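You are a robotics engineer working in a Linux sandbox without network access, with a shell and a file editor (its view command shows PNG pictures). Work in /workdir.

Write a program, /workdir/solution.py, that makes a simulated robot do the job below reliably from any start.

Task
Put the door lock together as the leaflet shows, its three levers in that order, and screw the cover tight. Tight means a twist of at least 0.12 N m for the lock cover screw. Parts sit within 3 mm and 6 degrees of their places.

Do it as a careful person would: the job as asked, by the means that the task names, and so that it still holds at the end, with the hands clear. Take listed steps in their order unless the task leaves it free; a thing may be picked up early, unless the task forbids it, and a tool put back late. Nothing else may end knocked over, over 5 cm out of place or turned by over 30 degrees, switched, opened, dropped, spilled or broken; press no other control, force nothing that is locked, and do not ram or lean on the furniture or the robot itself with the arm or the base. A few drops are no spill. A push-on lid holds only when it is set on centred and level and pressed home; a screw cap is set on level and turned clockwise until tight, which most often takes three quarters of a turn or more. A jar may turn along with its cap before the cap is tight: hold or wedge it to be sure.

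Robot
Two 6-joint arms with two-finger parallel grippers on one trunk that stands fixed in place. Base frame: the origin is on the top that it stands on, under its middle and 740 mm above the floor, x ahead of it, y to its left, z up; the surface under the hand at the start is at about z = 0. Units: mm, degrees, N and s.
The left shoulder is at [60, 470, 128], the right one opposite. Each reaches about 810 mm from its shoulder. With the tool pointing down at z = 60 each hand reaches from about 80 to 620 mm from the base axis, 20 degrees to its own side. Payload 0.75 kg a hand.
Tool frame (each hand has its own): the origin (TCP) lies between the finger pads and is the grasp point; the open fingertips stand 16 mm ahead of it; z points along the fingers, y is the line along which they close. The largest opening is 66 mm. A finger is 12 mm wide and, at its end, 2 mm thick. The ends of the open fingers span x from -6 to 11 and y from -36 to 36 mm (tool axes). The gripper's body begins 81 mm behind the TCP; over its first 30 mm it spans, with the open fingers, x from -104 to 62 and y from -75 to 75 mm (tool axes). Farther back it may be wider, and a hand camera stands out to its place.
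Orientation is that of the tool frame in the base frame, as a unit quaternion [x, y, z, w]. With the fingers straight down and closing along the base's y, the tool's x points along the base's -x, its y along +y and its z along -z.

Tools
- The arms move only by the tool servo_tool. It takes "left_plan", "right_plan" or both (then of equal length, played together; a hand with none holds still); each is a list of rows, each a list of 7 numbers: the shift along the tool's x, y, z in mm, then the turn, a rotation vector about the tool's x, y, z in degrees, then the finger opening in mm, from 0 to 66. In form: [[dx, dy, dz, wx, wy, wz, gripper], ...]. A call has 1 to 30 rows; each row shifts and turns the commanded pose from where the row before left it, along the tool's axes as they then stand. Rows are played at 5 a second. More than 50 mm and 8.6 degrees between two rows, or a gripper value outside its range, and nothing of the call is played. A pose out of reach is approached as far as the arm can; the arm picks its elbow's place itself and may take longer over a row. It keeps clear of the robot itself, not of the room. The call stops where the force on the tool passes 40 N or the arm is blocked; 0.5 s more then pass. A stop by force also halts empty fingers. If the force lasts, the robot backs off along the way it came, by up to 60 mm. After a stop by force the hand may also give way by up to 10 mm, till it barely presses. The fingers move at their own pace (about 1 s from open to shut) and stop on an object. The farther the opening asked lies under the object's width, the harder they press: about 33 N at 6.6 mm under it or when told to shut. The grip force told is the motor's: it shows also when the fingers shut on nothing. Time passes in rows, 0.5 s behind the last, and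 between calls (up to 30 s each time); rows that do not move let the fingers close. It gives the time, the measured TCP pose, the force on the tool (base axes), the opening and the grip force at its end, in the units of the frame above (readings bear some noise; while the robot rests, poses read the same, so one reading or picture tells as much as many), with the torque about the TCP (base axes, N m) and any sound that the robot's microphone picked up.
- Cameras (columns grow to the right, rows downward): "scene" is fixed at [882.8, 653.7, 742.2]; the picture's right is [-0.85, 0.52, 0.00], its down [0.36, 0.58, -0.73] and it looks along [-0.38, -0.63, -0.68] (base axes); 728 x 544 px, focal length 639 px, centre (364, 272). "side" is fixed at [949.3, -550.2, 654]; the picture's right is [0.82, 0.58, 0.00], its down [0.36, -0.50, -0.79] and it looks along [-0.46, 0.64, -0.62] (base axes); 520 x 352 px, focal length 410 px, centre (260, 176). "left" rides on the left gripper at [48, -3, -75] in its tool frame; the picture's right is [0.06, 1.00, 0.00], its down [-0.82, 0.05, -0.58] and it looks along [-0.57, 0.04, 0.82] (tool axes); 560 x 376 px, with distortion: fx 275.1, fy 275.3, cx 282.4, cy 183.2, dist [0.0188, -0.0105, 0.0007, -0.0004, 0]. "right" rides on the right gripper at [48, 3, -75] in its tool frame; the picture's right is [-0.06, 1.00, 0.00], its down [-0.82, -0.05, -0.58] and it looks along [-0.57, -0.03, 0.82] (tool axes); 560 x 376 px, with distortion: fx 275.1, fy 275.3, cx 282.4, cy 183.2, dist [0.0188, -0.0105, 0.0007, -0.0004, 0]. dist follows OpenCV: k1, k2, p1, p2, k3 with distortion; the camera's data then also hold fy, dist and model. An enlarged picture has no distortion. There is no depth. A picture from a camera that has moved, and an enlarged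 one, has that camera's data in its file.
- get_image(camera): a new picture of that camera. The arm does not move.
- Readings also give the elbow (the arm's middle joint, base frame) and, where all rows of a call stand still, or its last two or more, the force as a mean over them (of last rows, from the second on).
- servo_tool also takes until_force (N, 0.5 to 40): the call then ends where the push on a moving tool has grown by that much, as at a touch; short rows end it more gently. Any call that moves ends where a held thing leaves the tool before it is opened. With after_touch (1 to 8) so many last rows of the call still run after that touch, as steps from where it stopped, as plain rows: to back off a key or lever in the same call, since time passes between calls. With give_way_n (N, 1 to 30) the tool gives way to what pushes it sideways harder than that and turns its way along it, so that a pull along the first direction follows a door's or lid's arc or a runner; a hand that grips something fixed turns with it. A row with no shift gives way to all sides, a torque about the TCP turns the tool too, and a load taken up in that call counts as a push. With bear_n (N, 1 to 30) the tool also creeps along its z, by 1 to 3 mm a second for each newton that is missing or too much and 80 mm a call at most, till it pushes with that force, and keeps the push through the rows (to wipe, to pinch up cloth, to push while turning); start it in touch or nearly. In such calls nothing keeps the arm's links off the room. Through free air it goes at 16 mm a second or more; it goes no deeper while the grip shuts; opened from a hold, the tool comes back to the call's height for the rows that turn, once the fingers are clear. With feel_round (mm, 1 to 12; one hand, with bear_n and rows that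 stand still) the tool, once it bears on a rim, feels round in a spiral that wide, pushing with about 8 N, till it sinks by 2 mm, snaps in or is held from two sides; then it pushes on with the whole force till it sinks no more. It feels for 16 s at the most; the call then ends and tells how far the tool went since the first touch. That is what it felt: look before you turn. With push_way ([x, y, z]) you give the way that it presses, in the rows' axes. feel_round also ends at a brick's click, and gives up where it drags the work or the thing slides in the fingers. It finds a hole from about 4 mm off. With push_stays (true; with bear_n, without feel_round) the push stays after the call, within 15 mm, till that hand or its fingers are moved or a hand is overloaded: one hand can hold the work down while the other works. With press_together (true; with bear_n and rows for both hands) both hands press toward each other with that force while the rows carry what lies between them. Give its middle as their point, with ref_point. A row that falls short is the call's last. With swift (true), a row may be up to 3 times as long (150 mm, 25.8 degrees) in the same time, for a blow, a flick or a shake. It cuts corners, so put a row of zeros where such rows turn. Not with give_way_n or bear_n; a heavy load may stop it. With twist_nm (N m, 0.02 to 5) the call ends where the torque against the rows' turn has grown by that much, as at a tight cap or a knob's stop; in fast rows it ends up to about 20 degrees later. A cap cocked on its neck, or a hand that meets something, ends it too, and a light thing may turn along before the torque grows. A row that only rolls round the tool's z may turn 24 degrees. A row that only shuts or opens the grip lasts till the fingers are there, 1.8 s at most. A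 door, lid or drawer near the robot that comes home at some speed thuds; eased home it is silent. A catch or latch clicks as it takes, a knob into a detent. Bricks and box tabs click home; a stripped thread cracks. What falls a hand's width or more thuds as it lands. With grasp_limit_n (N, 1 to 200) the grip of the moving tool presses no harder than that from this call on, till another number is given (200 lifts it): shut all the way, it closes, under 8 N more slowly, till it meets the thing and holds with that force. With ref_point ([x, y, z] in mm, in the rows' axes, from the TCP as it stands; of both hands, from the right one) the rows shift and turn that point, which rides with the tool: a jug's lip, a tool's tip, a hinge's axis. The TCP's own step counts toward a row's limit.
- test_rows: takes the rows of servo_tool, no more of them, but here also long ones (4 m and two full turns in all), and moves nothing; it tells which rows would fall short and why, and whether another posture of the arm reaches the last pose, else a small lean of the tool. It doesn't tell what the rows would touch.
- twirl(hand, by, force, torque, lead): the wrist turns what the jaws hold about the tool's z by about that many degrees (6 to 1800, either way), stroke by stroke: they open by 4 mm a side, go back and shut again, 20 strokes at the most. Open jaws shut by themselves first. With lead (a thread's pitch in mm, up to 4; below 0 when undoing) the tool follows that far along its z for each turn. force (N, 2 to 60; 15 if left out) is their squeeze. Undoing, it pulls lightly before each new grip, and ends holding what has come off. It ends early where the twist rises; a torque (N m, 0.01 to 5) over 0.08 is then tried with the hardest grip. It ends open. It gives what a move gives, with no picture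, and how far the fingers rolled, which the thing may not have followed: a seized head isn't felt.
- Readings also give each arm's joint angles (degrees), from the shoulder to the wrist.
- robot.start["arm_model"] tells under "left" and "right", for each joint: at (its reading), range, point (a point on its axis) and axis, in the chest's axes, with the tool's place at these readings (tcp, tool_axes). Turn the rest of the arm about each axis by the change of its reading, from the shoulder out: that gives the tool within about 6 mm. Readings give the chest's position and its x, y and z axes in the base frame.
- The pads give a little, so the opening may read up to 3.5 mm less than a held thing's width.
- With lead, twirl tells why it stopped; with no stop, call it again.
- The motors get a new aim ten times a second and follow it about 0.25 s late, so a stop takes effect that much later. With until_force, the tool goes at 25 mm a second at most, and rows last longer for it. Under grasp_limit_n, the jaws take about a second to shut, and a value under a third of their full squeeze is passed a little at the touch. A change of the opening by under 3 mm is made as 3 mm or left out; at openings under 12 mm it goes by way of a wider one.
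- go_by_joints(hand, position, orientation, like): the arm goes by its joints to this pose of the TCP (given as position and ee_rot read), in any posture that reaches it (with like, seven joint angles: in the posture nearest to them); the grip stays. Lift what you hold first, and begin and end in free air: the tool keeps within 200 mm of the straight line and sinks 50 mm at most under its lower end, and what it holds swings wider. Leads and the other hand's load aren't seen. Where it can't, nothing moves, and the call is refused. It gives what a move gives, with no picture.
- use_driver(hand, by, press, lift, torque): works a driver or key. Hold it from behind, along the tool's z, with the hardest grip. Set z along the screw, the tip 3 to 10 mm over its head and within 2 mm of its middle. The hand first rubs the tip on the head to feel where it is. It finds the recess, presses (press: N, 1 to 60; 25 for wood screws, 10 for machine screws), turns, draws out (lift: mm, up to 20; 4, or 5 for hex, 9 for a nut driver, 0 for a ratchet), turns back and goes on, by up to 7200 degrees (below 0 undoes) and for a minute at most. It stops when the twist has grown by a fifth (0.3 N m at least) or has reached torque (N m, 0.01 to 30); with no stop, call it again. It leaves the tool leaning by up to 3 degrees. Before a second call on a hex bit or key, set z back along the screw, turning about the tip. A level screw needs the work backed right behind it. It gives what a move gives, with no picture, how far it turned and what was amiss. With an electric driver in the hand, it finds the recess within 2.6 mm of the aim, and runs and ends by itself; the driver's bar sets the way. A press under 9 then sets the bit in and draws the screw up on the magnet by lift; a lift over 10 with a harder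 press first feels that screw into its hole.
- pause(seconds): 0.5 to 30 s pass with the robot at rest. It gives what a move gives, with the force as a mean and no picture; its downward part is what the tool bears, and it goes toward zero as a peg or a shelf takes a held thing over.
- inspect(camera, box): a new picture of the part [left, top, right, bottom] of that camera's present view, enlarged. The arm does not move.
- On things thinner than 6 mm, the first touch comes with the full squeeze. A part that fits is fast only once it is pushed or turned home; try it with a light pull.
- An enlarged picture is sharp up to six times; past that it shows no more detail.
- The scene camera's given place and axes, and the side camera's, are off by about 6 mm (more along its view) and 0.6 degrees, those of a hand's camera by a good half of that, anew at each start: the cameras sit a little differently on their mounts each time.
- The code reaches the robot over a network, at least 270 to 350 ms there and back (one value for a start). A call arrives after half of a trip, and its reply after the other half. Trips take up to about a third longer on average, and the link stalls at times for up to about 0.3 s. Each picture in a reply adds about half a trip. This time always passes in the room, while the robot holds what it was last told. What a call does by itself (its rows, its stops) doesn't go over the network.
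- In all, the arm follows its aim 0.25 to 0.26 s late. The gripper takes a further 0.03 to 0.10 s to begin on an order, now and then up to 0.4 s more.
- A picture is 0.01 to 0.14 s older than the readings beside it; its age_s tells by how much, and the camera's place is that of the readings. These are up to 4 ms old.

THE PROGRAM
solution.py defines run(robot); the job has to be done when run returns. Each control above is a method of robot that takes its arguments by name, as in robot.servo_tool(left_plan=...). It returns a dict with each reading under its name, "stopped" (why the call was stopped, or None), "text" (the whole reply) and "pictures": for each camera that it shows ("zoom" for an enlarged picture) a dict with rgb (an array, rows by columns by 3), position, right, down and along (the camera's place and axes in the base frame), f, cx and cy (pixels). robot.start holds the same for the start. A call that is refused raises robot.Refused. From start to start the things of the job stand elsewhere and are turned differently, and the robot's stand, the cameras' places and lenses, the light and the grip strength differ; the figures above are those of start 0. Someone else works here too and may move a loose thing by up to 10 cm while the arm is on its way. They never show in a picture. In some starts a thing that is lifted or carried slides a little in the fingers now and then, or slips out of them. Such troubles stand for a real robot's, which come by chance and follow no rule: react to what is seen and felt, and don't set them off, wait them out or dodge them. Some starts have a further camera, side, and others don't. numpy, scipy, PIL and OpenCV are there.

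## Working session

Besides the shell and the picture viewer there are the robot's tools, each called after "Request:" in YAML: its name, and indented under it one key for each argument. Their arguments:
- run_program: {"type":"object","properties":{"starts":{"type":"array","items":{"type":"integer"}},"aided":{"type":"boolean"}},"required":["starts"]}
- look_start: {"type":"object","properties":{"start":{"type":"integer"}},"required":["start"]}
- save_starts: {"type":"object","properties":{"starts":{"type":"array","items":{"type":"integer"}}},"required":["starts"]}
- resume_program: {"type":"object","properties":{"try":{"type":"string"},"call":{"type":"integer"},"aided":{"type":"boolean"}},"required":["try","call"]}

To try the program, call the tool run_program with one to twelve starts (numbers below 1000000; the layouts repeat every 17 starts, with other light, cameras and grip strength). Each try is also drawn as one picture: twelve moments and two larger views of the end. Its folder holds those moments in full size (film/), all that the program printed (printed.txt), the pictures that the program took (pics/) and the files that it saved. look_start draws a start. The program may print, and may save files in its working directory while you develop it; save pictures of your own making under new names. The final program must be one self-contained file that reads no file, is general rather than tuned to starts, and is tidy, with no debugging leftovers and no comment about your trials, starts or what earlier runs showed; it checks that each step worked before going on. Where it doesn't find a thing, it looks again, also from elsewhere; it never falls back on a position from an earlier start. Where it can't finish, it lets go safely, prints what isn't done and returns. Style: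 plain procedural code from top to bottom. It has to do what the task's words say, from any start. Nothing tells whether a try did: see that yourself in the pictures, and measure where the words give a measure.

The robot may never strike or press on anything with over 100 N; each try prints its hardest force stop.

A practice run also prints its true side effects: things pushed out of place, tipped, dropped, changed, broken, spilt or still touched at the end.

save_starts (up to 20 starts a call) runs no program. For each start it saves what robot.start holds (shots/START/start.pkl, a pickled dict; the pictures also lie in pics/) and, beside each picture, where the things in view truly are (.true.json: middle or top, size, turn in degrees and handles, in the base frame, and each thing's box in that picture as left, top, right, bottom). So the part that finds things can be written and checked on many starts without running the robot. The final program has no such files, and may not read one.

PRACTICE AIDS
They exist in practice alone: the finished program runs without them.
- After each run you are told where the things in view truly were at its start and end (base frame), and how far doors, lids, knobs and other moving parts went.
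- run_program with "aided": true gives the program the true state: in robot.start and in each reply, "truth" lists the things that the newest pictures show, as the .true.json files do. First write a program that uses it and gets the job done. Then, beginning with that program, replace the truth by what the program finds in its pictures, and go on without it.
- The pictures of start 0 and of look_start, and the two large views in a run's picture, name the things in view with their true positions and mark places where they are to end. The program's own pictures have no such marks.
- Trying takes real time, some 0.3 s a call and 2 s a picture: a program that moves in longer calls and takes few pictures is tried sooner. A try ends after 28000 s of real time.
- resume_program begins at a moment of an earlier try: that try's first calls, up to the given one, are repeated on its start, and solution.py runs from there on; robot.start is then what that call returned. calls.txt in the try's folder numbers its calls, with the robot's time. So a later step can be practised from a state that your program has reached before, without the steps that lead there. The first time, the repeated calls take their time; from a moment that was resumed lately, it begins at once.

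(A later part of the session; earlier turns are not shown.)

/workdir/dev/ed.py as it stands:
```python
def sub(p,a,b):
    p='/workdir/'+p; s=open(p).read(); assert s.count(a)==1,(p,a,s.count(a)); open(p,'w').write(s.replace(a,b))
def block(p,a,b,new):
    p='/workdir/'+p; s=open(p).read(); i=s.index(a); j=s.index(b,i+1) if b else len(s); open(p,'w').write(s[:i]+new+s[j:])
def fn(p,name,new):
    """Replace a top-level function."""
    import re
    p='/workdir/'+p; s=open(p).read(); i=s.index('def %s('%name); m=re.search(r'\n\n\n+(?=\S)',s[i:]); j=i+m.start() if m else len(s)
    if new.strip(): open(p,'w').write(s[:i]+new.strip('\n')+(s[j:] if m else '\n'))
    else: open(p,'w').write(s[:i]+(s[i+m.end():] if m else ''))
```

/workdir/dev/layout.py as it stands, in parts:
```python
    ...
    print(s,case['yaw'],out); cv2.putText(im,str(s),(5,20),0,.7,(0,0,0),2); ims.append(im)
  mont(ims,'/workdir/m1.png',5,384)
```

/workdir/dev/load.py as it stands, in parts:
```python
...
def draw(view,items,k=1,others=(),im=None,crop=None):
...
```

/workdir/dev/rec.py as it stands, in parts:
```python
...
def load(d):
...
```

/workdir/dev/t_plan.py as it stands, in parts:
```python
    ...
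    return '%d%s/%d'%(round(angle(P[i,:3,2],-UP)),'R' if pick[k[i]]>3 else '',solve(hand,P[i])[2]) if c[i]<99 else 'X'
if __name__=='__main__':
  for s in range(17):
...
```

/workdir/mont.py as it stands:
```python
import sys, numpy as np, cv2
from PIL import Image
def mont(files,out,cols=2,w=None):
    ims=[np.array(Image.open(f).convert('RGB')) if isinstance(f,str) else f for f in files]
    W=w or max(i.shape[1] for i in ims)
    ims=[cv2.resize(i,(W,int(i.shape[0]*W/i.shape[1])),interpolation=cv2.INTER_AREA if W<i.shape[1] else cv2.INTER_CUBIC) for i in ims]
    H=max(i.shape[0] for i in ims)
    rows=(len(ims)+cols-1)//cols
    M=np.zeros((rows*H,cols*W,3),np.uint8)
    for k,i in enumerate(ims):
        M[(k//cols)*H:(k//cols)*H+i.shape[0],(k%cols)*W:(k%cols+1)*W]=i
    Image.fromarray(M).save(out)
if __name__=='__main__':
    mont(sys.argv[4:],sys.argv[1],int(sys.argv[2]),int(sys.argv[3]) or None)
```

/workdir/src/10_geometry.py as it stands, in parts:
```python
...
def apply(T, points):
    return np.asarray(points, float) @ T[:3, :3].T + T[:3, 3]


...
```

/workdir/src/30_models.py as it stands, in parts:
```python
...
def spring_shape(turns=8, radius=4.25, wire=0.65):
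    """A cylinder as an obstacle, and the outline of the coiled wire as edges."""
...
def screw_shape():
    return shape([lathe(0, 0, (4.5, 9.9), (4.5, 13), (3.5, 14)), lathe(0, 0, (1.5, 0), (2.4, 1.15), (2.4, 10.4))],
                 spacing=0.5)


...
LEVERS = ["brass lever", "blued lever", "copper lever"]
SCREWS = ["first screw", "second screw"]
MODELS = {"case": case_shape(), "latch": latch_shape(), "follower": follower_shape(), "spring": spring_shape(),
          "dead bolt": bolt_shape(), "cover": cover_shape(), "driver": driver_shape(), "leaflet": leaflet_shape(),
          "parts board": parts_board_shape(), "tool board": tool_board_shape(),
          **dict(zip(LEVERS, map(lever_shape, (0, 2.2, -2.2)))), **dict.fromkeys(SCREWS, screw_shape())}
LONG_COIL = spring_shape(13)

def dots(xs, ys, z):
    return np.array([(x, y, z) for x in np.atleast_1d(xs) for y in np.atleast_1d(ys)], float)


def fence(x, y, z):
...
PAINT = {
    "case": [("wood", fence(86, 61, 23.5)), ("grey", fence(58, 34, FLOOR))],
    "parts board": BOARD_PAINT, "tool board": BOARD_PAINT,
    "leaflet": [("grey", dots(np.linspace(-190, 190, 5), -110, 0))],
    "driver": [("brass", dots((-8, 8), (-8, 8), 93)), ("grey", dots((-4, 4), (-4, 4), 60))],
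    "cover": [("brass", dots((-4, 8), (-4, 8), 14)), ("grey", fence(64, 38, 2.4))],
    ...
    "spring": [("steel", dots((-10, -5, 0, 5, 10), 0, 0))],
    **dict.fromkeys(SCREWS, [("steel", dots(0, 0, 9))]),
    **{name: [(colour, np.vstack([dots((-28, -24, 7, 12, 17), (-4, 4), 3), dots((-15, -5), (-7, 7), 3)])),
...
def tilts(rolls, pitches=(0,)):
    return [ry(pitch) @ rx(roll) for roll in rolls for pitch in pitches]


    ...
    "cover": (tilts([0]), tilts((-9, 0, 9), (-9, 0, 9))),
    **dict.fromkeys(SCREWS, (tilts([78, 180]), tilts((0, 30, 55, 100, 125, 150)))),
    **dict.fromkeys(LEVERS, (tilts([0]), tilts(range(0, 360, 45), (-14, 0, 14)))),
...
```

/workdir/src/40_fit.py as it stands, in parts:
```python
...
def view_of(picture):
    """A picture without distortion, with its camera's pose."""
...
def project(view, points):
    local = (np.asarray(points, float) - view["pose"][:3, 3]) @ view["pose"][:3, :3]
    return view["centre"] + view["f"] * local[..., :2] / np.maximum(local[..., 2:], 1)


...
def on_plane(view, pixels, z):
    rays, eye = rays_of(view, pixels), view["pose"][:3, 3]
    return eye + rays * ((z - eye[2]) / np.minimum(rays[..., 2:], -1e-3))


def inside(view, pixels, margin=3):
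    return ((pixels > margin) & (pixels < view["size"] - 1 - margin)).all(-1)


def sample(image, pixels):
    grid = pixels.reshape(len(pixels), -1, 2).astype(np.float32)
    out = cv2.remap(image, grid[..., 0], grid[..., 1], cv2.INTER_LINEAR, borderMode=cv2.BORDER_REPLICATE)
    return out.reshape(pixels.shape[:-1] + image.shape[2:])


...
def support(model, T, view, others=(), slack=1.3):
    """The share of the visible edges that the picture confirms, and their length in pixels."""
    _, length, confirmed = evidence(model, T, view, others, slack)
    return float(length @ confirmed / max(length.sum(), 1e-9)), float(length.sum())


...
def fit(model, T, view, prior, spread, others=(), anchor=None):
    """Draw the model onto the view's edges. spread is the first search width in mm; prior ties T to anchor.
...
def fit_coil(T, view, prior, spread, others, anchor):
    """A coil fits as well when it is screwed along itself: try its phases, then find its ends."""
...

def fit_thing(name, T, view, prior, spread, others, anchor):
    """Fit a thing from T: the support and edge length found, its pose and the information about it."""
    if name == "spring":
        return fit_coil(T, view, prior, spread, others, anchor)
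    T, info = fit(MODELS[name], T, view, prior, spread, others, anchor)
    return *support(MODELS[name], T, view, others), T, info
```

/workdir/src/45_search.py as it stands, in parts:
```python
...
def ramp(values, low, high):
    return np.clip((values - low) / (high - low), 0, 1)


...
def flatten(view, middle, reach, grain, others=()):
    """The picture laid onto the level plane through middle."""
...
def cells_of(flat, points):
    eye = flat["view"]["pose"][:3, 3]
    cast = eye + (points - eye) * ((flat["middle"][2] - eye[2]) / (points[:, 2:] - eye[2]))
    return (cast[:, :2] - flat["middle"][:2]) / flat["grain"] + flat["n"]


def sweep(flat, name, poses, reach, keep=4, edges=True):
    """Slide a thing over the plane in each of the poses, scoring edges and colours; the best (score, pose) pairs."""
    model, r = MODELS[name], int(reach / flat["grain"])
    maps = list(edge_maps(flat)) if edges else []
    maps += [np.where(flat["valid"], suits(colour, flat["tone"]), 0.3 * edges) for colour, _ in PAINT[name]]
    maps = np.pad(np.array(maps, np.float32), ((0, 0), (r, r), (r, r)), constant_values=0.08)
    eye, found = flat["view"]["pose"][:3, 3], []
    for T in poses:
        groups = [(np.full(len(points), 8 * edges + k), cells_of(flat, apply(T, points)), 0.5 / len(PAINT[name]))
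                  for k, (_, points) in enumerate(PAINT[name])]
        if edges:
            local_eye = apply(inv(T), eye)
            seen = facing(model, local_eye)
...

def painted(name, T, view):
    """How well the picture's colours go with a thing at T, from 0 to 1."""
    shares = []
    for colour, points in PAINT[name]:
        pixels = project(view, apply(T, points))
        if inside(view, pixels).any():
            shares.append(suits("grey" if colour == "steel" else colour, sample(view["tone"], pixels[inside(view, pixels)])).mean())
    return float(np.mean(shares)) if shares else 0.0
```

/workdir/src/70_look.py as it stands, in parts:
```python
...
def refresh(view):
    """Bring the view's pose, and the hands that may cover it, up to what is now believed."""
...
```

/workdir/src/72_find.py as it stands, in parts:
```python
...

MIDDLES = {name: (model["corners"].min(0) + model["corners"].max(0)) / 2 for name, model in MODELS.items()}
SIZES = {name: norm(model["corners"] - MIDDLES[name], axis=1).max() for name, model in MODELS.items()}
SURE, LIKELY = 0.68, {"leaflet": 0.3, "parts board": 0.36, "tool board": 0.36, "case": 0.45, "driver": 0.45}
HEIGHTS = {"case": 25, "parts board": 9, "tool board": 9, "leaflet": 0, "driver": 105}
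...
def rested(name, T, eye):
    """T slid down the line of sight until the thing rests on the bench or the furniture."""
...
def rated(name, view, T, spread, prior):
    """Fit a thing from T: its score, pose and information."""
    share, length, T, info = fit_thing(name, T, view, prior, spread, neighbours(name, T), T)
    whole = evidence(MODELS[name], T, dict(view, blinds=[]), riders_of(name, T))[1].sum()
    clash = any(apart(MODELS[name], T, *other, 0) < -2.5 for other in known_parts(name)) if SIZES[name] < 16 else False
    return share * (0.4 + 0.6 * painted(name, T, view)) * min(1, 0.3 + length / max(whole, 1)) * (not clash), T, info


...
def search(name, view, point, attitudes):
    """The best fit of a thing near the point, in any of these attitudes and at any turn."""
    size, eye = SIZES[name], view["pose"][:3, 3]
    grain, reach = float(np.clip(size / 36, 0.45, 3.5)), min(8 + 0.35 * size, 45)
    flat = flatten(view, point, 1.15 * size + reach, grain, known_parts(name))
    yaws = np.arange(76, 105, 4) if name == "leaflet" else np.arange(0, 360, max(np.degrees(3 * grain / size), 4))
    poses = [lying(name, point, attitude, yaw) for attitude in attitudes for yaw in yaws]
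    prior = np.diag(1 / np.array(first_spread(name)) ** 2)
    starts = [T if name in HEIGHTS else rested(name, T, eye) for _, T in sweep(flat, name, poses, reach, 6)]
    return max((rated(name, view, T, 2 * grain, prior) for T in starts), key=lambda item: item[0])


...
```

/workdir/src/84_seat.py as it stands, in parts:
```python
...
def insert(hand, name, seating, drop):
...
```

Request:
run_program:
  starts: [17,19,22,23,30,31,33,41]
  aided: true

```text
start 17: the program ran to its end; ended at 46 s after 54 calls; force stops 0; side effects: none; picture: runs/016_start17/film.png
truly, at the start (base frame, mm): rim lock case middle [482.0, 22.0, 25.0], turned -151.0 degrees; latch bolt middle [326.0, -237.0, 14.0], turned 140.0 degrees; latch spring middle [382.0, -165.0, 14.0], turned 77.0 degrees; spindle follower middle [405.0, -319.0, 17.0], turned -101.0 degrees; dead bolt middle [430.0, -220.0, 25.0], turned 90.0 degrees; brass lock lever middle [530.0, -272.0, 19.0], turned 90.0 degrees; blued lock lever middle [485.0, -272.0, 19.0], turned 90.0 degrees; copper lock lever middle [575.0, -272.0, 19.0], turned 90.0 degrees; lock cover middle [500.0, 390.0, 19.0], turned -101.0 degrees; lock cover screw middle [483.0, 269.0, 13.0], turned 119.0 degrees; lock cover screw middle [458.0, 172.0, 4.0], turned 117.0 degrees; lock leaflet middle [179.0, 97.0, 133.0], turned 91.0 degrees; short screwdriver middle [380.0, 346.0, 57.0], turned -78.0 degrees; lock parts board middle [470.0, -220.0, 9.0], turned 90.0 degrees; lock cover board middle [461.0, 299.0, 23.0], turned 97.0 degrees
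truly, at the end (base frame, mm): rim lock case middle [482.0, 22.0, 25.0], turned -151.0 degrees; latch bolt middle [326.0, -237.0, 14.0], turned 140.0 degrees; spindle follower middle [405.0, -319.0, 17.0], turned -101.0 degrees; dead bolt middle [430.0, -220.0, 25.0], turned 90.0 degrees; brass lock lever middle [530.0, -272.0, 19.0], turned 90.0 degrees; blued lock lever middle [485.0, -272.0, 19.0], turned 90.0 degrees; copper lock lever middle [575.0, -272.0, 19.0], turned 90.0 degrees; lock cover middle [500.0, 390.0, 19.0], turned -101.0 degrees; lock cover screw middle [483.0, 269.0, 13.0], turned 119.0 degrees; lock cover screw middle [458.0, 172.0, 4.0], turned 117.0 degrees; lock cover board middle [461.0, 299.0, 23.0], turned 97.0 degrees; short screwdriver middle [380.0, 346.0, 57.0], turned -78.0 degrees; lock leaflet middle [179.0, 97.0, 133.0], turned 91.0 degrees; lock parts board middle [470.0, -220.0, 9.0], turned 90.0 degrees
truly, parts that move: laser level switch turns from -10 (shut) to 10 (open) degrees: -10 at the start, -10 to -10 on the way, -10 at the end

start 19: the program ran to its end; ended at 49 s after 50 calls; force stops 0; side effects: none; picture: runs/016_start19/film.png
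truly, at the start (base frame, mm): rim lock case middle [457.0, 37.0, 25.0], turned -11.0 degrees; latch bolt middle [331.0, -230.0, 11.0], turned 78.0 degrees; latch spring middle [608.0, -120.0, 14.0], turned 80.0 degrees; spindle follower middle [387.0, -158.0, 17.0], turned 27.0 degrees; dead bolt middle [440.0, -289.0, 22.0], turned 90.0 degrees; brass lock lever middle [535.0, -276.0, 19.0], turned 90.0 degrees; blued lock lever middle [490.0, -276.0, 19.0], turned 90.0 degrees; copper lock lever middle [580.0, -276.0, 19.0], turned 90.0 degrees; lock cover middle [595.0, 267.0, 18.0], turned -125.0 degrees; lock cover screw middle [397.0, 199.0, 7.0], turned -89.0 degrees; lock leaflet middle [177.0, 69.0, 133.0], turned 85.0 degrees; short screwdriver middle [393.0, 370.0, 57.0], turned -88.0 degrees; lock cover board middle [465.0, 310.0, 23.0], turned 87.0 degrees; lock parts board middle [474.0, -224.0, 9.0], turned 90.0 degrees
truly, at the end (base frame, mm): rim lock case middle [457.0, 37.0, 25.0], turned -11.0 degrees; latch bolt middle [331.0, -230.0, 11.0], turned 78.0 degrees; latch spring middle [608.0, -120.0, 14.0], turned 80.0 degrees; spindle follower middle [387.0, -158.0, 17.0], turned 27.0 degrees; dead bolt middle [440.0, -289.0, 22.0], turned 90.0 degrees; brass lock lever middle [535.0, -276.0, 19.0], turned 90.0 degrees; blued lock lever middle [490.0, -276.0, 19.0], turned 90.0 degrees; copper lock lever middle [580.0, -276.0, 19.0], turned 90.0 degrees; lock cover middle [595.0, 267.0, 18.0], turned -125.0 degrees; lock cover screw middle [397.0, 199.0, 7.0], turned -89.0 degrees; lock cover board middle [465.0, 310.0, 23.0], turned 87.0 degrees; short screwdriver middle [393.0, 370.0, 57.0], turned -88.0 degrees; lock leaflet middle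 [177.0, 69.0, 133.0], turned 85.0 degrees; lock parts board middle [474.0, -224.0, 9.0], turned 90.0 degrees
truly, parts that move: laser level switch turns from -10 (shut) to 10 (open) degrees: -10 at the start, -10 to -10 on the way, -10 at the end

start 22: the program ran to its end; ended at 45 s after 53 calls; force stops 0; side effects: none; picture: runs/016_start22/film.png
truly, at the start (base frame, mm): rim lock case middle [403.0, 101.0, 25.0], turned -172.0 degrees; latch bolt middle [344.0, -125.0, 16.0], turned -124.0 degrees; latch spring middle [540.0, -108.0, 14.0], turned 113.0 degrees; spindle follower middle [507.0, -167.0, 17.0], turned -174.0 degrees; dead bolt middle [435.0, -206.0, 25.0], turned 79.0 degrees; brass lock lever middle [543.0, -241.0, 19.0], turned 95.0 degrees; blued lock lever middle [498.0, -245.0, 19.0], turned 95.0 degrees; copper lock lever middle [588.0, -237.0, 19.0], turned 95.0 degrees; lock cover middle [602.0, 436.0, 18.0], turned -31.0 degrees; lock cover screw middle [602.0, 278.0, 13.0], turned -130.0 degrees; lock cover screw middle [481.0, 248.0, 4.0], turned -5.0 degrees; lock leaflet middle [159.0, 65.0, 133.0], turned 91.0 degrees; short screwdriver middle [427.0, 429.0, 57.0], turned -94.0 degrees; lock cover board middle [491.0, 361.0, 23.0], turned 81.0 degrees
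truly, at the end (base frame, mm): rim lock case middle [403.0, 101.0, 25.0], turned -172.0 degrees; latch bolt middle [344.0, -125.0, 16.0], turned -124.0 degrees; latch spring middle [540.0, -108.0, 14.0], turned 113.0 degrees; spindle follower middle [507.0, -167.0, 17.0], turned -174.0 degrees; dead bolt middle [435.0, -206.0, 25.0], turned 79.0 degrees; brass lock lever middle [543.0, -241.0, 19.0], turned 95.0 degrees; blued lock lever middle [498.0, -245.0, 19.0], turned 95.0 degrees; copper lock lever middle [588.0, -237.0, 19.0], turned 95.0 degrees; lock cover middle [602.0, 436.0, 18.0], turned -31.0 degrees; lock cover screw middle [602.0, 278.0, 13.0], turned -130.0 degrees; lock cover screw middle [481.0, 248.0, 4.0], turned -5.0 degrees; lock cover board middle [491.0, 361.0, 23.0], turned 81.0 degrees; short screwdriver middle [427.0, 429.0, 57.0], turned -94.0 degrees; lock leaflet middle [159.0, 65.0, 133.0], turned 91.0 degrees; lock parts board middle [479.0, -195.0, 9.0], turned 95.0 degrees
truly, parts that move: laser level switch turns from -10 (shut) to 10 (open) degrees: -10 at the start, -10 to -10 on the way, -10 at the end

start 23: the program ran to its end; ended at 43 s after 52 calls; force stops 0; side effects: none; picture: runs/016_start23/film.png
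truly, at the start (base frame, mm): rim lock case middle [508.0, 24.0, 25.0], turned -168.0 degrees; latch bolt middle [329.0, -244.0, 16.0], turned -160.0 degrees; latch spring middle [539.0, -228.0, 14.0], turned 97.0 degrees; spindle follower middle [528.0, -152.0, 17.0], turned -92.0 degrees; dead bolt middle [401.0, -149.0, 17.0], turned 129.0 degrees; brass lock lever middle [522.0, -293.0, 19.0], turned 73.0 degrees; blued lock lever middle [479.0, -280.0, 19.0], turned 73.0 degrees; copper lock lever middle [565.0, -306.0, 19.0], turned 73.0 degrees; lock cover middle [537.0, 288.0, 24.0], turned 92.0 degrees; lock cover screw middle [595.0, 173.0, 4.0], turned -160.0 degrees; lock cover screw middle [464.0, 365.0, 13.0], turned 82.0 degrees; lock leaflet middle [192.0, 141.0, 133.0], turned 93.0 degrees; short screwdriver middle [401.0, 341.0, 57.0], turned -83.0 degrees; lock cover board middle [477.0, 287.0, 23.0], turned 92.0 degrees; lock parts board middle [479.0, -226.0, 9.0], turned 73.0 degrees
truly, at the end (base frame, mm): rim lock case middle [508.0, 24.0, 25.0], turned -168.0 degrees; latch bolt middle [329.0, -244.0, 16.0], turned -160.0 degrees; latch spring middle [539.0, -228.0, 14.0], turned 97.0 degrees; spindle follower middle [528.0, -152.0, 17.0], turned -92.0 degrees; dead bolt middle [401.0, -149.0, 17.0], turned 129.0 degrees; brass lock lever middle [522.0, -293.0, 19.0], turned 73.0 degrees; blued lock lever middle [479.0, -280.0, 19.0], turned 73.0 degrees; copper lock lever middle [565.0, -306.0, 19.0], turned 73.0 degrees; lock cover middle [537.0, 288.0, 24.0], turned 92.0 degrees; lock cover screw middle [595.0, 173.0, 4.0], turned -160.0 degrees; lock cover screw middle [464.0, 365.0, 13.0], turned 82.0 degrees; short screwdriver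 middle [401.0, 341.0, 57.0], turned -83.0 degrees; lock cover board middle [477.0, 287.0, 23.0], turned 92.0 degrees; lock leaflet middle [192.0, 141.0, 133.0], turned 93.0 degrees; lock parts board middle [479.0, -226.0, 9.0], turned 73.0 degrees

start 30: the program ran to its end; ended at 48 s after 53 calls; force stops 0; side effects: none; picture: runs/016_start30/film.png
truly, at the start (base frame, mm): rim lock case middle [520.0, 28.0, 25.0], turned -80.0 degrees; latch bolt middle [352.0, -331.0, 16.0], turned -20.0 degrees; latch spring middle [545.0, -221.0, 14.0], turned 2.0 degrees; spindle follower middle [634.0, -249.0, 8.0], turned 78.0 degrees; dead bolt middle [387.0, -247.0, 20.0], turned 157.0 degrees; brass lock lever middle [518.0, -303.0, 19.0], turned 81.0 degrees; blued lock lever middle [474.0, -296.0, 19.0], turned 81.0 degrees; copper lock lever middle [562.0, -310.0, 19.0], turned 81.0 degrees; lock cover middle [566.0, 251.0, 20.0], turned 144.0 degrees; lock cover screw middle [404.0, 299.0, 13.0], turned -161.0 degrees; lock cover screw middle [439.0, 189.0, 4.0], turned -121.0 degrees; lock leaflet middle [163.0, -50.0, 133.0], turned 90.0 degrees; short screwdriver middle [386.0, 369.0, 57.0], turned -92.0 degrees; lock cover board middle [453.0, 303.0, 23.0], turned 83.0 degrees
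truly, at the end (base frame, mm): rim lock case middle [520.0, 28.0, 25.0], turned -80.0 degrees; latch bolt middle [352.0, -331.0, 16.0], turned -20.0 degrees; latch spring middle [545.0, -221.0, 14.0], turned 2.0 degrees; spindle follower middle [634.0, -249.0, 8.0], turned 78.0 degrees; dead bolt middle [387.0, -247.0, 20.0], turned 157.0 degrees; brass lock lever middle [518.0, -303.0, 19.0], turned 81.0 degrees; blued lock lever middle [474.0, -296.0, 19.0], turned 81.0 degrees; copper lock lever middle [562.0, -310.0, 19.0], turned 81.0 degrees; lock cover middle [566.0, 251.0, 20.0], turned 144.0 degrees; lock cover screw middle [404.0, 299.0, 13.0], turned -161.0 degrees; lock cover screw middle [439.0, 189.0, 4.0], turned -121.0 degrees; lock cover board middle [453.0, 303.0, 23.0], turned 83.0 degrees; short screwdriver middle [386.0, 369.0, 57.0], turned -92.0 degrees; lock leaflet middle [163.0, -50.0, 133.0], turned 90.0 degrees; lock parts board middle [467.0, -243.0, 9.0], turned 81.0 degrees

start 31: the program ran to its end; ended at 46 s after 54 calls; force stops 0; side effects: none; picture: runs/016_start31/film.png
truly, at the start (base frame, mm): rim lock case middle [506.0, 77.0, 25.0], turned 175.0 degrees; latch bolt middle [357.0, -243.0, 16.0], turned 89.0 degrees; latch spring middle [589.0, -177.0, 14.0], turned -76.0 degrees; spindle follower middle [472.0, -178.0, 17.0], turned 107.0 degrees; dead bolt middle [377.0, -82.0, 18.0], turned -153.0 degrees; brass lock lever middle [514.0, -251.0, 19.0], turned 83.0 degrees; blued lock lever middle [469.0, -245.0, 19.0], turned 83.0 degrees; copper lock lever middle [559.0, -256.0, 19.0], turned 83.0 degrees; lock cover middle [597.0, 352.0, 20.0], turned -50.0 degrees; lock cover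 screw middle [463.0, 359.0, 13.0], turned 27.0 degrees; lock cover screw middle [438.0, 386.0, 13.0], turned -34.0 degrees; lock leaflet middle [179.0, 39.0, 133.0], turned 96.0 degrees; lock parts board middle [460.0, -192.0, 9.0], turned 83.0 degrees; short screwdriver middle [403.0, 433.0, 57.0], turned -87.0 degrees; lock cover board middle [476.0, 373.0, 23.0], turned 88.0 degrees
truly, at the end (base frame, mm): rim lock case middle [506.0, 77.0, 25.0], turned 175.0 degrees; latch bolt middle [357.0, -243.0, 16.0], turned 89.0 degrees; latch spring middle [589.0, -177.0, 14.0], turned -76.0 degrees; spindle follower middle [472.0, -178.0, 17.0], turned 107.0 degrees; dead bolt middle [377.0, -82.0, 18.0], turned -153.0 degrees; brass lock lever middle [514.0, -251.0, 19.0], turned 83.0 degrees; blued lock lever middle [469.0, -245.0, 19.0], turned 83.0 degrees; copper lock lever middle [559.0, -256.0, 19.0], turned 83.0 degrees; lock cover middle [597.0, 352.0, 20.0], turned -50.0 degrees; lock cover screw middle [463.0, 359.0, 13.0], turned 27.0 degrees; lock cover screw middle [438.0, 386.0, 13.0], turned -34.0 degrees; short screwdriver middle [403.0, 433.0, 57.0], turned -87.0 degrees; lock cover board middle [476.0, 373.0, 23.0], turned 88.0 degrees; lock leaflet middle [179.0, 39.0, 133.0], turned 96.0 degrees; lock parts board middle [460.0, -192.0, 9.0], turned 83.0 degrees
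truly, parts that move: laser level switch turns from -10 (shut) to 10 (open) degrees: -10 at the start, -10 to -10 on the way, -10 at the end

start 33: the program ran to its end; ended at 43 s after 53 calls; force stops 0; side effects: none; picture: runs/016_start33/film.png
truly, at the start (base frame, mm): rim lock case middle [440.0, 33.0, 25.0], turned 12.0 degrees; latch bolt middle [329.0, -243.0, 15.0], turned 143.0 degrees; latch spring middle [585.0, -164.0, 14.0], turned 9.0 degrees; spindle follower middle [504.0, -227.0, 17.0], turned 28.0 degrees; dead bolt middle [441.0, -256.0, 25.0], turned 113.0 degrees; brass lock lever middle [554.0, -265.0, 19.0], turned 113.0 degrees; blued lock lever middle [512.0, -282.0, 19.0], turned 113.0 degrees; copper lock lever middle [595.0, -247.0, 19.0], turned 113.0 degrees; lock cover middle [604.0, 376.0, 21.0], turned -146.0 degrees; lock cover screw middle [483.0, 307.0, 13.0], turned -29.0 degrees; lock cover screw middle [548.0, 195.0, 4.0], turned -64.0 degrees; lock leaflet middle [177.0, 83.0, 133.0], turned 89.0 degrees; lock parts board middle [478.0, -240.0, 9.0], turned 113.0 degrees; short screwdriver middle [421.0, 347.0, 57.0], turned -78.0 degrees; lock cover board middle [501.0, 300.0, 23.0], turned 97.0 degrees
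truly, at the end (base frame, mm): rim lock case middle [440.0, 33.0, 25.0], turned 12.0 degrees; latch bolt middle [329.0, -243.0, 15.0], turned 143.0 degrees; latch spring middle [585.0, -164.0, 14.0], turned 9.0 degrees; spindle follower middle [504.0, -227.0, 17.0], turned 28.0 degrees; dead bolt middle [441.0, -256.0, 25.0], turned 113.0 degrees; brass lock lever middle [554.0, -265.0, 19.0], turned 113.0 degrees; blued lock lever middle [512.0, -282.0, 19.0], turned 113.0 degrees; copper lock lever middle [595.0, -247.0, 19.0], turned 113.0 degrees; lock cover middle [604.0, 376.0, 21.0], turned -146.0 degrees; lock cover screw middle [483.0, 307.0, 13.0], turned -29.0 degrees; lock cover screw middle [548.0, 195.0, 4.0], turned -64.0 degrees; lock cover board middle [501.0, 300.0, 23.0], turned 97.0 degrees; short screwdriver middle [421.0, 347.0, 57.0], turned -78.0 degrees; lock leaflet middle [177.0, 83.0, 133.0], turned 89.0 degrees; lock parts board middle [478.0, -240.0, 9.0], turned 113.0 degrees

start 41: the program ran to its end; ended at 43 s after 53 calls; force stops 0; side effects: none; picture: runs/016_start41/film.png
truly, at the start (base frame, mm): rim lock case middle [528.0, 20.0, 25.0], turned -164.0 degrees; latch bolt middle [380.0, -155.0, 16.0], turned 2.0 degrees; latch spring middle [587.0, -212.0, 14.0], turned 63.0 degrees; spindle follower middle [432.0, -224.0, 17.0], turned -103.0 degrees; dead bolt middle [432.0, -342.0, 8.0], turned -3.0 degrees; brass lock lever middle [514.0, -280.0, 19.0], turned 85.0 degrees; blued lock lever middle [469.0, -276.0, 19.0], turned 85.0 degrees; copper lock lever middle [559.0, -284.0, 19.0], turned 85.0 degrees; lock cover middle [519.0, 302.0, 23.0], turned -92.0 degrees; lock cover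 screw middle [603.0, 299.0, 13.0], turned 54.0 degrees; lock cover screw middle [521.0, 176.0, 13.0], turned 151.0 degrees; lock leaflet middle [181.0, 124.0, 133.0], turned 86.0 degrees; lock parts board middle [459.0, -223.0, 9.0], turned 85.0 degrees; short screwdriver middle [397.0, 308.0, 57.0], turned -80.0 degrees; lock cover board middle [476.0, 258.0, 23.0], turned 95.0 degrees
truly, at the end (base frame, mm): rim lock case middle [528.0, 20.0, 25.0], turned -164.0 degrees; latch bolt middle [380.0, -155.0, 16.0], turned 2.0 degrees; latch spring middle [587.0, -212.0, 14.0], turned 63.0 degrees; spindle follower middle [432.0, -224.0, 17.0], turned -103.0 degrees; dead bolt middle [432.0, -342.0, 8.0], turned -3.0 degrees; brass lock lever middle [514.0, -280.0, 19.0], turned 85.0 degrees; blued lock lever middle [469.0, -276.0, 19.0], turned 85.0 degrees; copper lock lever middle [559.0, -284.0, 19.0], turned 85.0 degrees; lock cover middle [519.0, 302.0, 23.0], turned -92.0 degrees; lock cover screw middle [603.0, 299.0, 13.0], turned 54.0 degrees; lock cover screw middle [521.0, 176.0, 13.0], turned 151.0 degrees; lock cover board middle [476.0, 258.0, 23.0], turned 95.0 degrees; short screwdriver middle [397.0, 308.0, 57.0], turned -80.0 degrees; lock leaflet middle [181.0, 124.0, 133.0], turned 86.0 degrees; lock parts board middle [459.0, -223.0, 9.0], turned 85.0 degrees
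truly, parts that move: laser level switch turns from -10 (shut) to 10 (open) degrees: -10 at the start, -10 to -10 on the way, -10 at the end
```

```bash
cd /workdir && cat > dev/t_screw.py <<'E'
from load import *
import pickle,time
def records(pattern='/workdir/runs/016_*/data.pkl',kinds=('close',)):
    for f in sorted(glob.glob(pattern)):
        D,n,sh=pickle.load(open(f,'rb')); now.update(n); shoulder.update(sh)
        for d in D:
            if d['kind'] not in kinds: continue
            state.clear(); state.update(d['state']); carrier.clear(); carrier.update(d['carrier']); joints.update(d['joints']); now['reading']=d['reading']
            v=d['view']; P=v['told']
            view=view_of(dict(rgb=v['rgb'],right=P[:3,0],down=P[:3,1],along=P[:3,2],position=P[:3,3],f=v['f'],cx=v['centre'][0]+.5,cy=v['centre'][1]+.5))
            view['camera']=v['camera']; view['tone']-=now['cast'][v['camera']]
            yield f.split('_start')[1].split('/')[0],d,refresh(view)
def crop(view,p,mm=16,size=150):
    s=view['f']/norm(view['pose'][:3,3]-p); c=project(view,p)
    return cv2.resize(cv2.getRectSubPix(view['rgb'],(int(2*mm*s),)*2,tuple(map(float,c))),(size,size),interpolation=cv2.INTER_CUBIC)
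if __name__=='__main__':
    ims=[]
    for s,d,view in records():
        if d['true'] is not None:
            im=crop(view,d['true']); cv2.putText(im,s+' '+view['camera'],(2,10),0,.35,(255,255,0),1); ims.append(im)
    mont(ims,'/workdir/m1.png',10,150)
E
cd dev && python t_screw.py
```

```text
(no output)
```

View /workdir/m1.png

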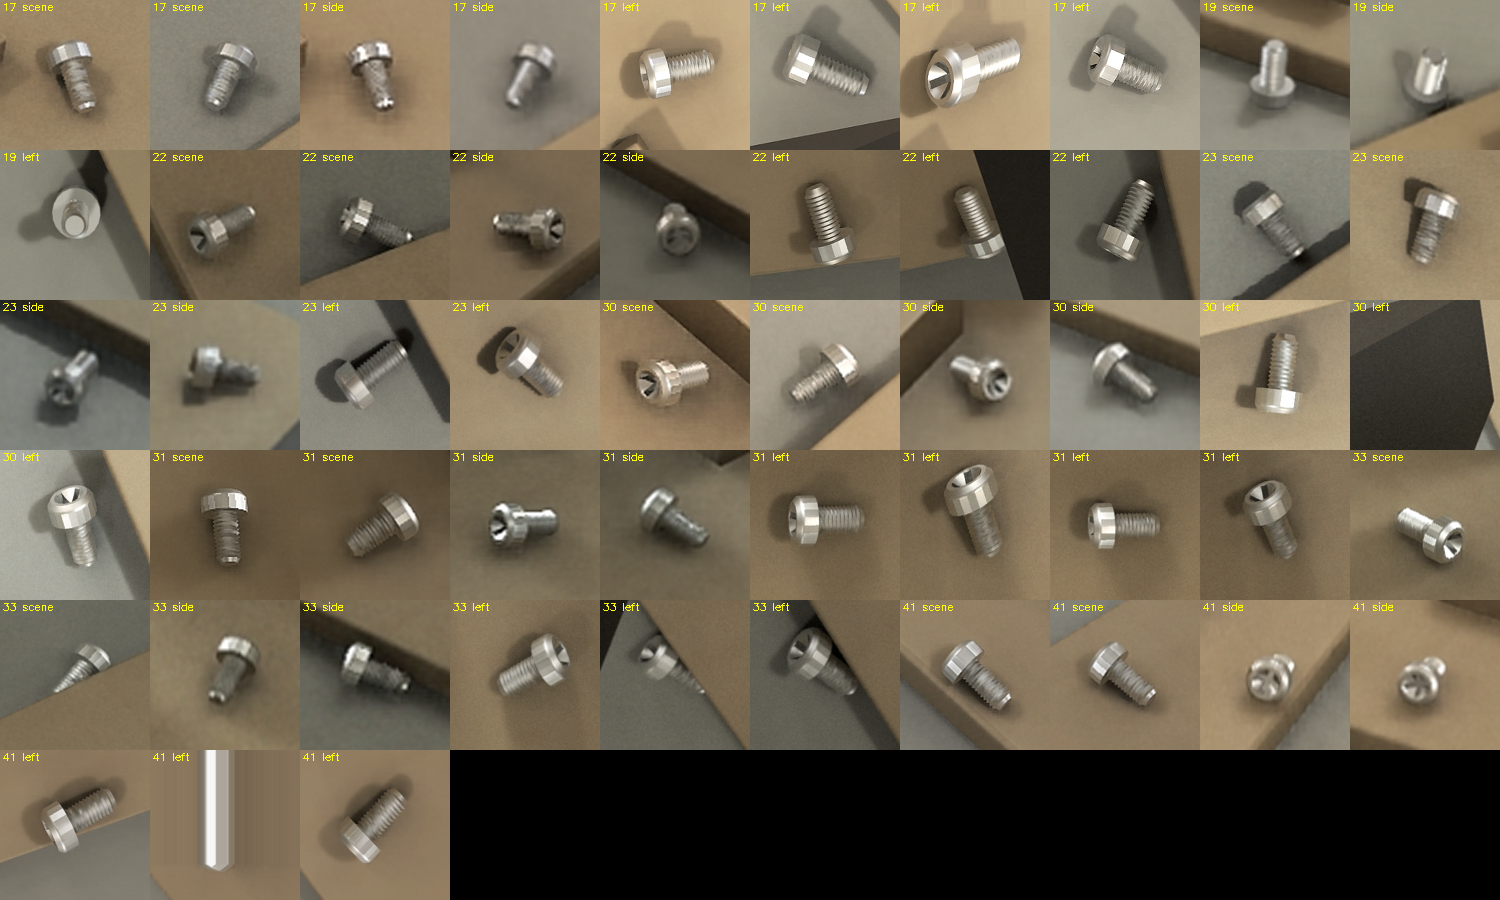

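```bash
cd /workdir && cat > dev/t_screw2.py <<'E'
from t_screw import *
ims=[]; F=[]; T_=[]
t0=time.time()
for s,d,view in records():
    p=d['point'].copy()
    if d['true'] is not None: p=on_plane(view,project(view,p),13)+(2,-2,0)
    sc,T,info=search('first screw',view,p,ATTITUDES['first screw'][0])
    c=apply(T,MIDDLES['first screw'])
    if d['true'] is None: F.append((sc,s,view['camera']))
    else: T_.append(sc)
    if d['true'] is not None or sc>.35:
        v=dict(view,rgb=draw(view,[(MODELS['first screw'],T)],1)) 
        im=crop(v,d['true'] if d['true'] is not None else c,13); cv2.putText(im,'%s %s %.2f %.2f'%(s,view['camera'][:2],sc,painted('first screw',T,view)),(2,11),0,.42,(255,255,0) if d['true'] is not None else (0,255,255),1); ims.append(im)
mont(ims,'/workdir/m1.png',10,150)
print(np.sort(T_)); print(len(F),[(round(a,2),b,c) for a,b,c in sorted(F)[::-1][:12]],time.time()-t0)
E
cd dev && python t_screw2.py
```

```text
[0.06 0.07 0.1  0.24 0.24 0.29 0.29 0.31 0.31 0.34 0.35 0.37 0.38 0.39 0.4  0.42 0.43 0.43 0.46 0.46 0.47 0.47 0.48 0.49 0.51 0.51 0.54 0.54 0.55 0.55 0.55 0.55 0.56
 0.57 0.57 0.6  0.6  0.6  0.6  0.61 0.61 0.62 0.63 0.63 0.63 0.64 0.64 0.64 0.66 0.66 0.67 0.68 0.71]
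109 [(0.52, '19', 'side'), (0.48, '23', 'side'), (0.48, '30', 'side'), (0.44, '22', 'side'), (0.43, '22', 'side'), (0.43, '22', 'side'), (0.43, '19', 'scene'), (0.43, '31', 'side'), (0.41, '30', 'side'), (0.35, '41', 'side'), (0.35, '22', 'side'), (0.34, '22', 'left')] 25.38177180290222
```

View /workdir/m1.png

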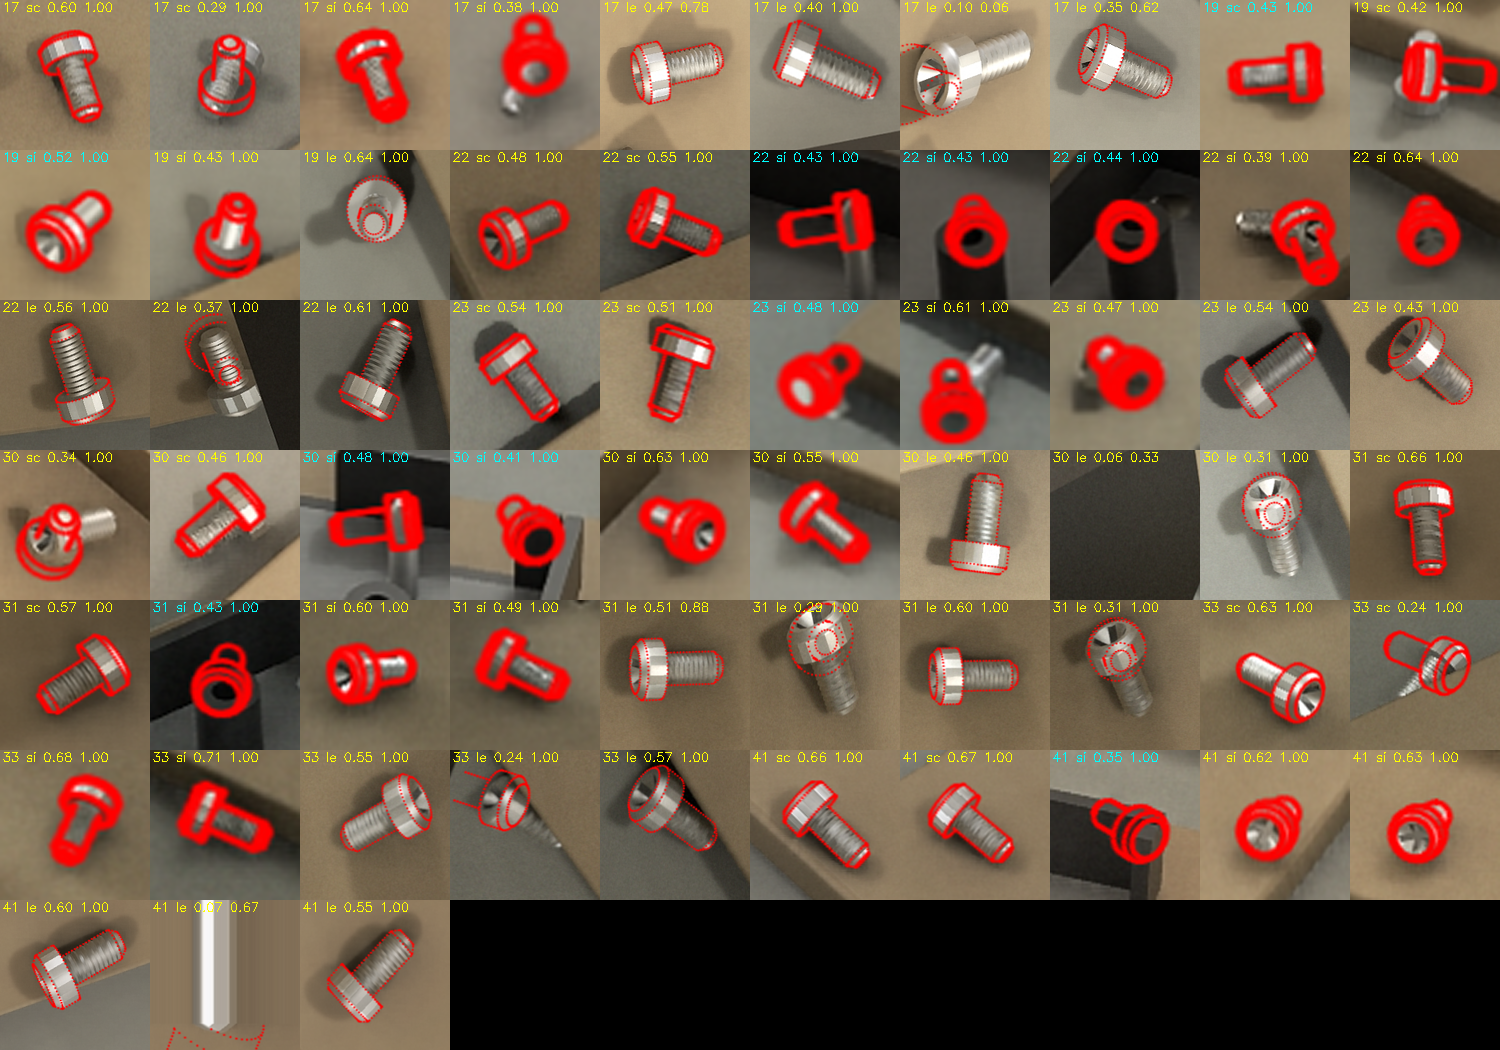

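```bash
cd /workdir && cat > dev/t_screw3.py <<'E'
from t_screw import *
def glitter(view,p,k=4,r=20):
    s=view['f']/((p-view['pose'][:3,3])@view['pose'][:3,2]); c=project(view,p)
    g=(np.arange(2*r*k)-r*k)*s/k; px=c+np.stack(np.meshgrid(g,g),-1)
    tone=sample(view['tone'],px); L=tone[...,0]
    fine=np.abs(L-cv2.medianBlur(L,5))
    gx,gy=cv2.Sobel(L,cv2.CV_32F,1,0,scale=.25),cv2.Sobel(L,cv2.CV_32F,0,1,scale=.25)
    E=np.hypot(gx,gy); disc=lambda n: cv2.getStructuringElement(cv2.MORPH_ELLIPSE,(n,n))
    A=cv2.morphologyEx(cv2.morphologyEx(E,cv2.MORPH_CLOSE,disc(5)),cv2.MORPH_OPEN,disc(9))
    B=L-cv2.morphologyEx(L,cv2.MORPH_OPEN,disc(13)); B=cv2.morphologyEx(B,cv2.MORPH_CLOSE,disc(7))
    return sample(view['rgb'],px),A/(A+.05),B/(B+.08)
ims=[]
for n,(s,d,view) in enumerate(records()):
    if (d['true'] is not None and n%2==0) or n%23==0:
        rgb,A,B=glitter(view,d['point'])
        ims+=[rgb,np.dstack([(A*255).astype(np.uint8)]*3),np.dstack([(B*255).astype(np.uint8)]*3)]
mont(ims[:96],'/workdir/m1.png',12,125)
E
cd dev && python t_screw3.py
```

```text
(no output)
```

View /workdir/m1.png

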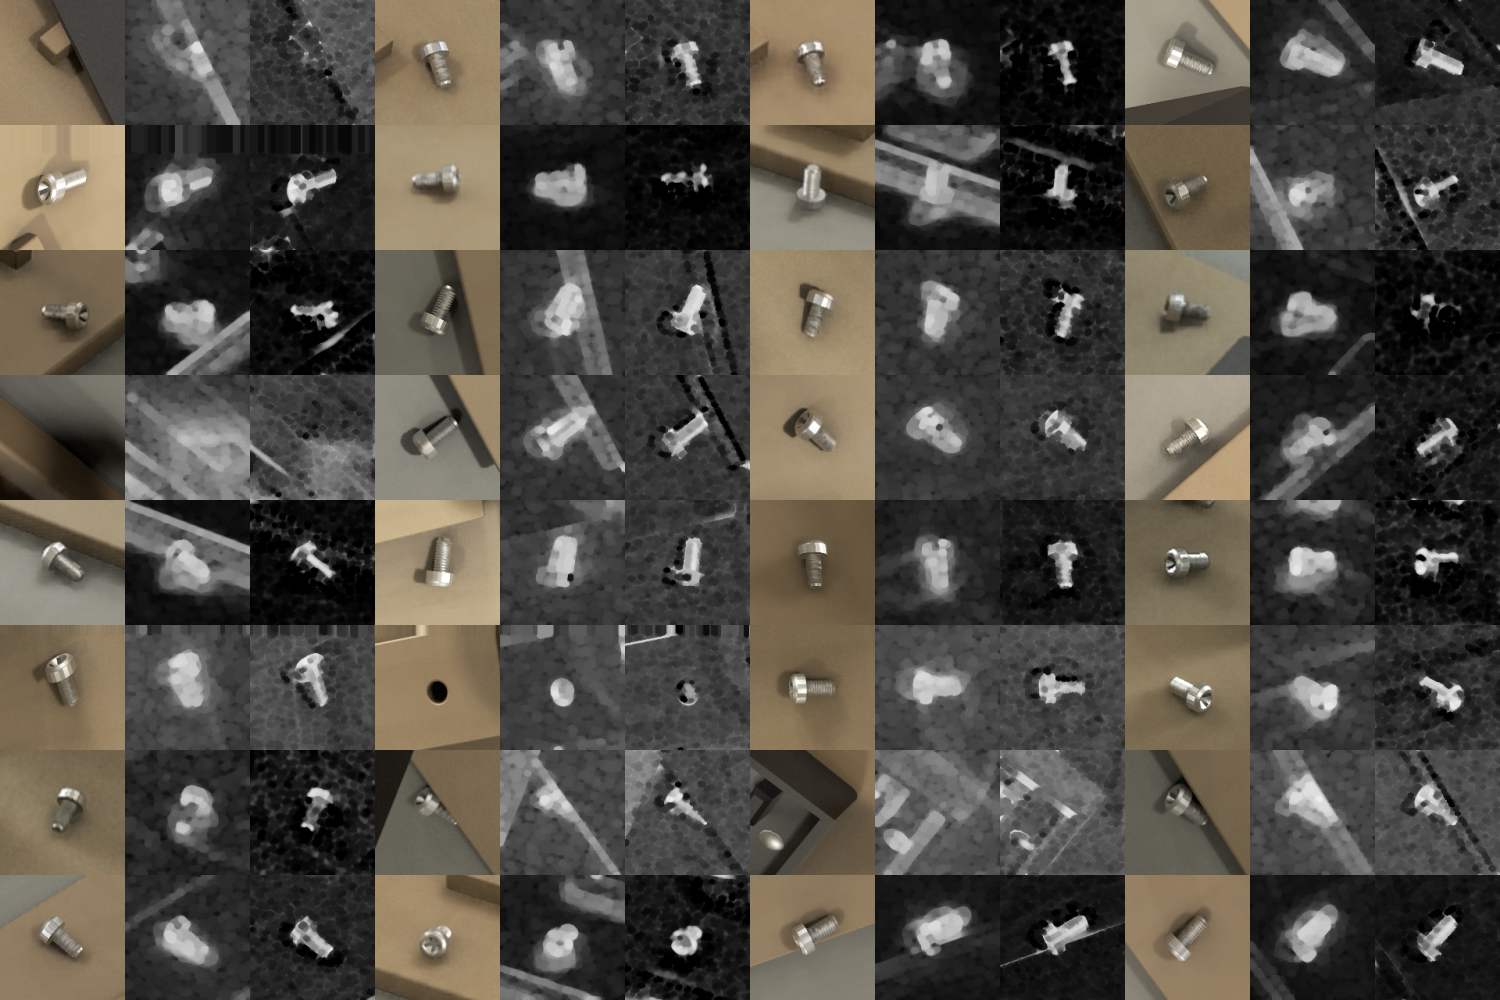

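```bash
cd /workdir && python - <<'E'
import sys; sys.path.insert(0,'dev')
from ed import *
fn('src/45_search.py','suits','''
def suits(colour, flat):
    """How well each cell of a flattened picture goes with a colour, from 0 to 1."""
    if colour.startswith("not "):
        return 1 - suits(colour[4:], flat)
    light, red, yellow = np.moveaxis(flat["tone"], -1, 0)
    copper = ramp(red - 0.3 * yellow, 0.1, 0.2)
    if colour == "steel":
        wide, narrow = (cv2.getStructuringElement(cv2.MORPH_ELLIPSE, (2 * round(mm / flat["grain"]) + 1,) * 2) for mm in (1.8, 0.9))
        glitter = cv2.morphologyEx(np.ascontiguousarray(light), cv2.MORPH_TOPHAT, wide) * ramp(-yellow, -0.3, -0.2)
        return cv2.morphologyEx(ramp(glitter, 0.03, 0.15), cv2.MORPH_CLOSE, narrow)
    return {"brass": ramp(yellow, 0.3, 0.46) * (1 - copper), "copper": copper, "blue": ramp(-yellow, 0.12, 0.26),
            "wood": ramp(yellow, 0.07, 0.15) * ramp(-yellow, -0.48, -0.36), "grey": ramp(-np.abs(yellow), -0.15, -0.07)}[colour]
''')
sub('src/45_search.py','suits(colour, flat["tone"])','suits(colour, flat)')
block('src/45_search.py','def painted',None,'''def painted(name, T, view):
    """How well the picture's colours go with a thing at T, from 0 to 1."""
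    if name in SCREWS:
        return 1.0
    flat, shares = flatten(view, apply(T, MIDDLES[name]), 1.3 * SIZES[name] + 15, max(SIZES[name] / 60, 0.45)), []
    for colour, points in PAINT[name]:
        points = apply(T, points)[inside(view, project(view, apply(T, points)))]
        if len(points):
            shares.append(sample(suits(colour, flat), cells_of(flat, points)).mean())
    return float(np.mean(shares)) if shares else 0.0


def gleam(name, T, view):
    """How well a screw's outline at T holds the glitter around it, from 0 to 1."""
    flat = flatten(view, apply(T, MIDDLES[name]), 20, 0.3)
    mask = np.zeros(flat["valid"].shape, np.uint8)
    for body in MODELS[name]["bodies"]:
        cv2.fillConvexPoly(mask, cv2.convexHull(cells_of(flat, apply(T, body)).round().astype(np.int32)), 1)
    away, glitter = 0.3 * cv2.distanceTransform(1 - mask, cv2.DIST_L2, 3), suits("steel", flat) * flat["valid"]
    area = max((mask * flat["valid"]).sum(), 0.6 * mask.sum(), 1)
    return float(np.clip((glitter[away == 0].sum() - glitter[(away > 0.7) & (away < 6)].sum()) / area, 0, 1))
''')
fn('src/40_fit.py','fit_thing','''
def fit_thing(name, T, view, prior, spread, others, anchor):
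    """Fit a thing from T: the support and edge length found, its pose and the information about it."""
    if name == "spring":
        return fit_coil(T, view, prior, spread, others, anchor)
    T, info = fit(MODELS[name], T, view, prior, spread, others, anchor)
    share, length = support(MODELS[name], T, view, others)
    return (0.8 * share + 0.55 * gleam(name, T, view) if name in SCREWS else share), length, T, info
''')
sub('src/72_find.py','''MIDDLES = {name: (model["corners"].min(0) + model["corners"].max(0)) / 2 for name, model in MODELS.items()}
SIZES = {name: norm(model["corners"] - MIDDLES[name], axis=1).max() for name, model in MODELS.items()}
''','')
sub('src/30_models.py','''LONG_COIL = spring_shape(13)

''','''LONG_COIL = spring_shape(13)
MIDDLES = {name: (model["corners"].min(0) + model["corners"].max(0)) / 2 for name, model in MODELS.items()}
SIZES = {name: norm(model["corners"] - MIDDLES[name], axis=1).max() for name, model in MODELS.items()}


''')
sub('src/30_models.py','''[("steel", dots(0, 0, 9))]''','''[("steel", np.vstack([dots(0, 0, z) for z in (1, 3, 5, 7, 9)] + [dots((-2, 2), (-2, 2), 12)]))]''')
sub('src/30_models.py','''(2.4, 1.15), (2.4, 10.4))],
                 spacing=0.5)''','''(2.3, 1.15), (2.3, 10.4))],
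                 spacing=0.5)''')
sub('src/30_models.py','tilts([78, 180])','tilts([76, 180])')
sub('src/72_find.py','''    starts = [T if name in HEIGHTS else rested(name, T, eye) for _, T in sweep(flat, name, poses, reach, 6)]
''','''    starts = [T if name in HEIGHTS else rested(name, T, eye) for _, T in sweep(flat, name, poses, reach, 14 if name in SCREWS else 6)]
''')
E
cd dev && python t_screw2.py
```

```text
[0.12 0.47 0.48 0.51 0.52 0.52 0.58 0.6  0.63 0.66 0.69 0.69 0.7  0.7  0.71 0.72 0.72 0.73 0.74 0.74 0.75 0.75 0.76 0.76 0.76 0.77 0.78 0.79 0.79 0.79 0.8  0.8  0.8
 0.8  0.81 0.81 0.82 0.82 0.83 0.84 0.84 0.84 0.85 0.86 0.87 0.88 0.88 0.88 0.89 0.9  0.93 0.94 0.96]
109 [(0.77, '19', 'side'), (0.57, '22', 'side'), (0.55, '30', 'side'), (0.55, '31', 'side'), (0.53, '22', 'side'), (0.52, '19', 'scene'), (0.48, '23', 'side'), (0.47, '30', 'side'), (0.46, '33', 'left'), (0.46, '17', 'left'), (0.41, '22', 'side'), (0.4, '30', 'side')] 50.14514780044556
```

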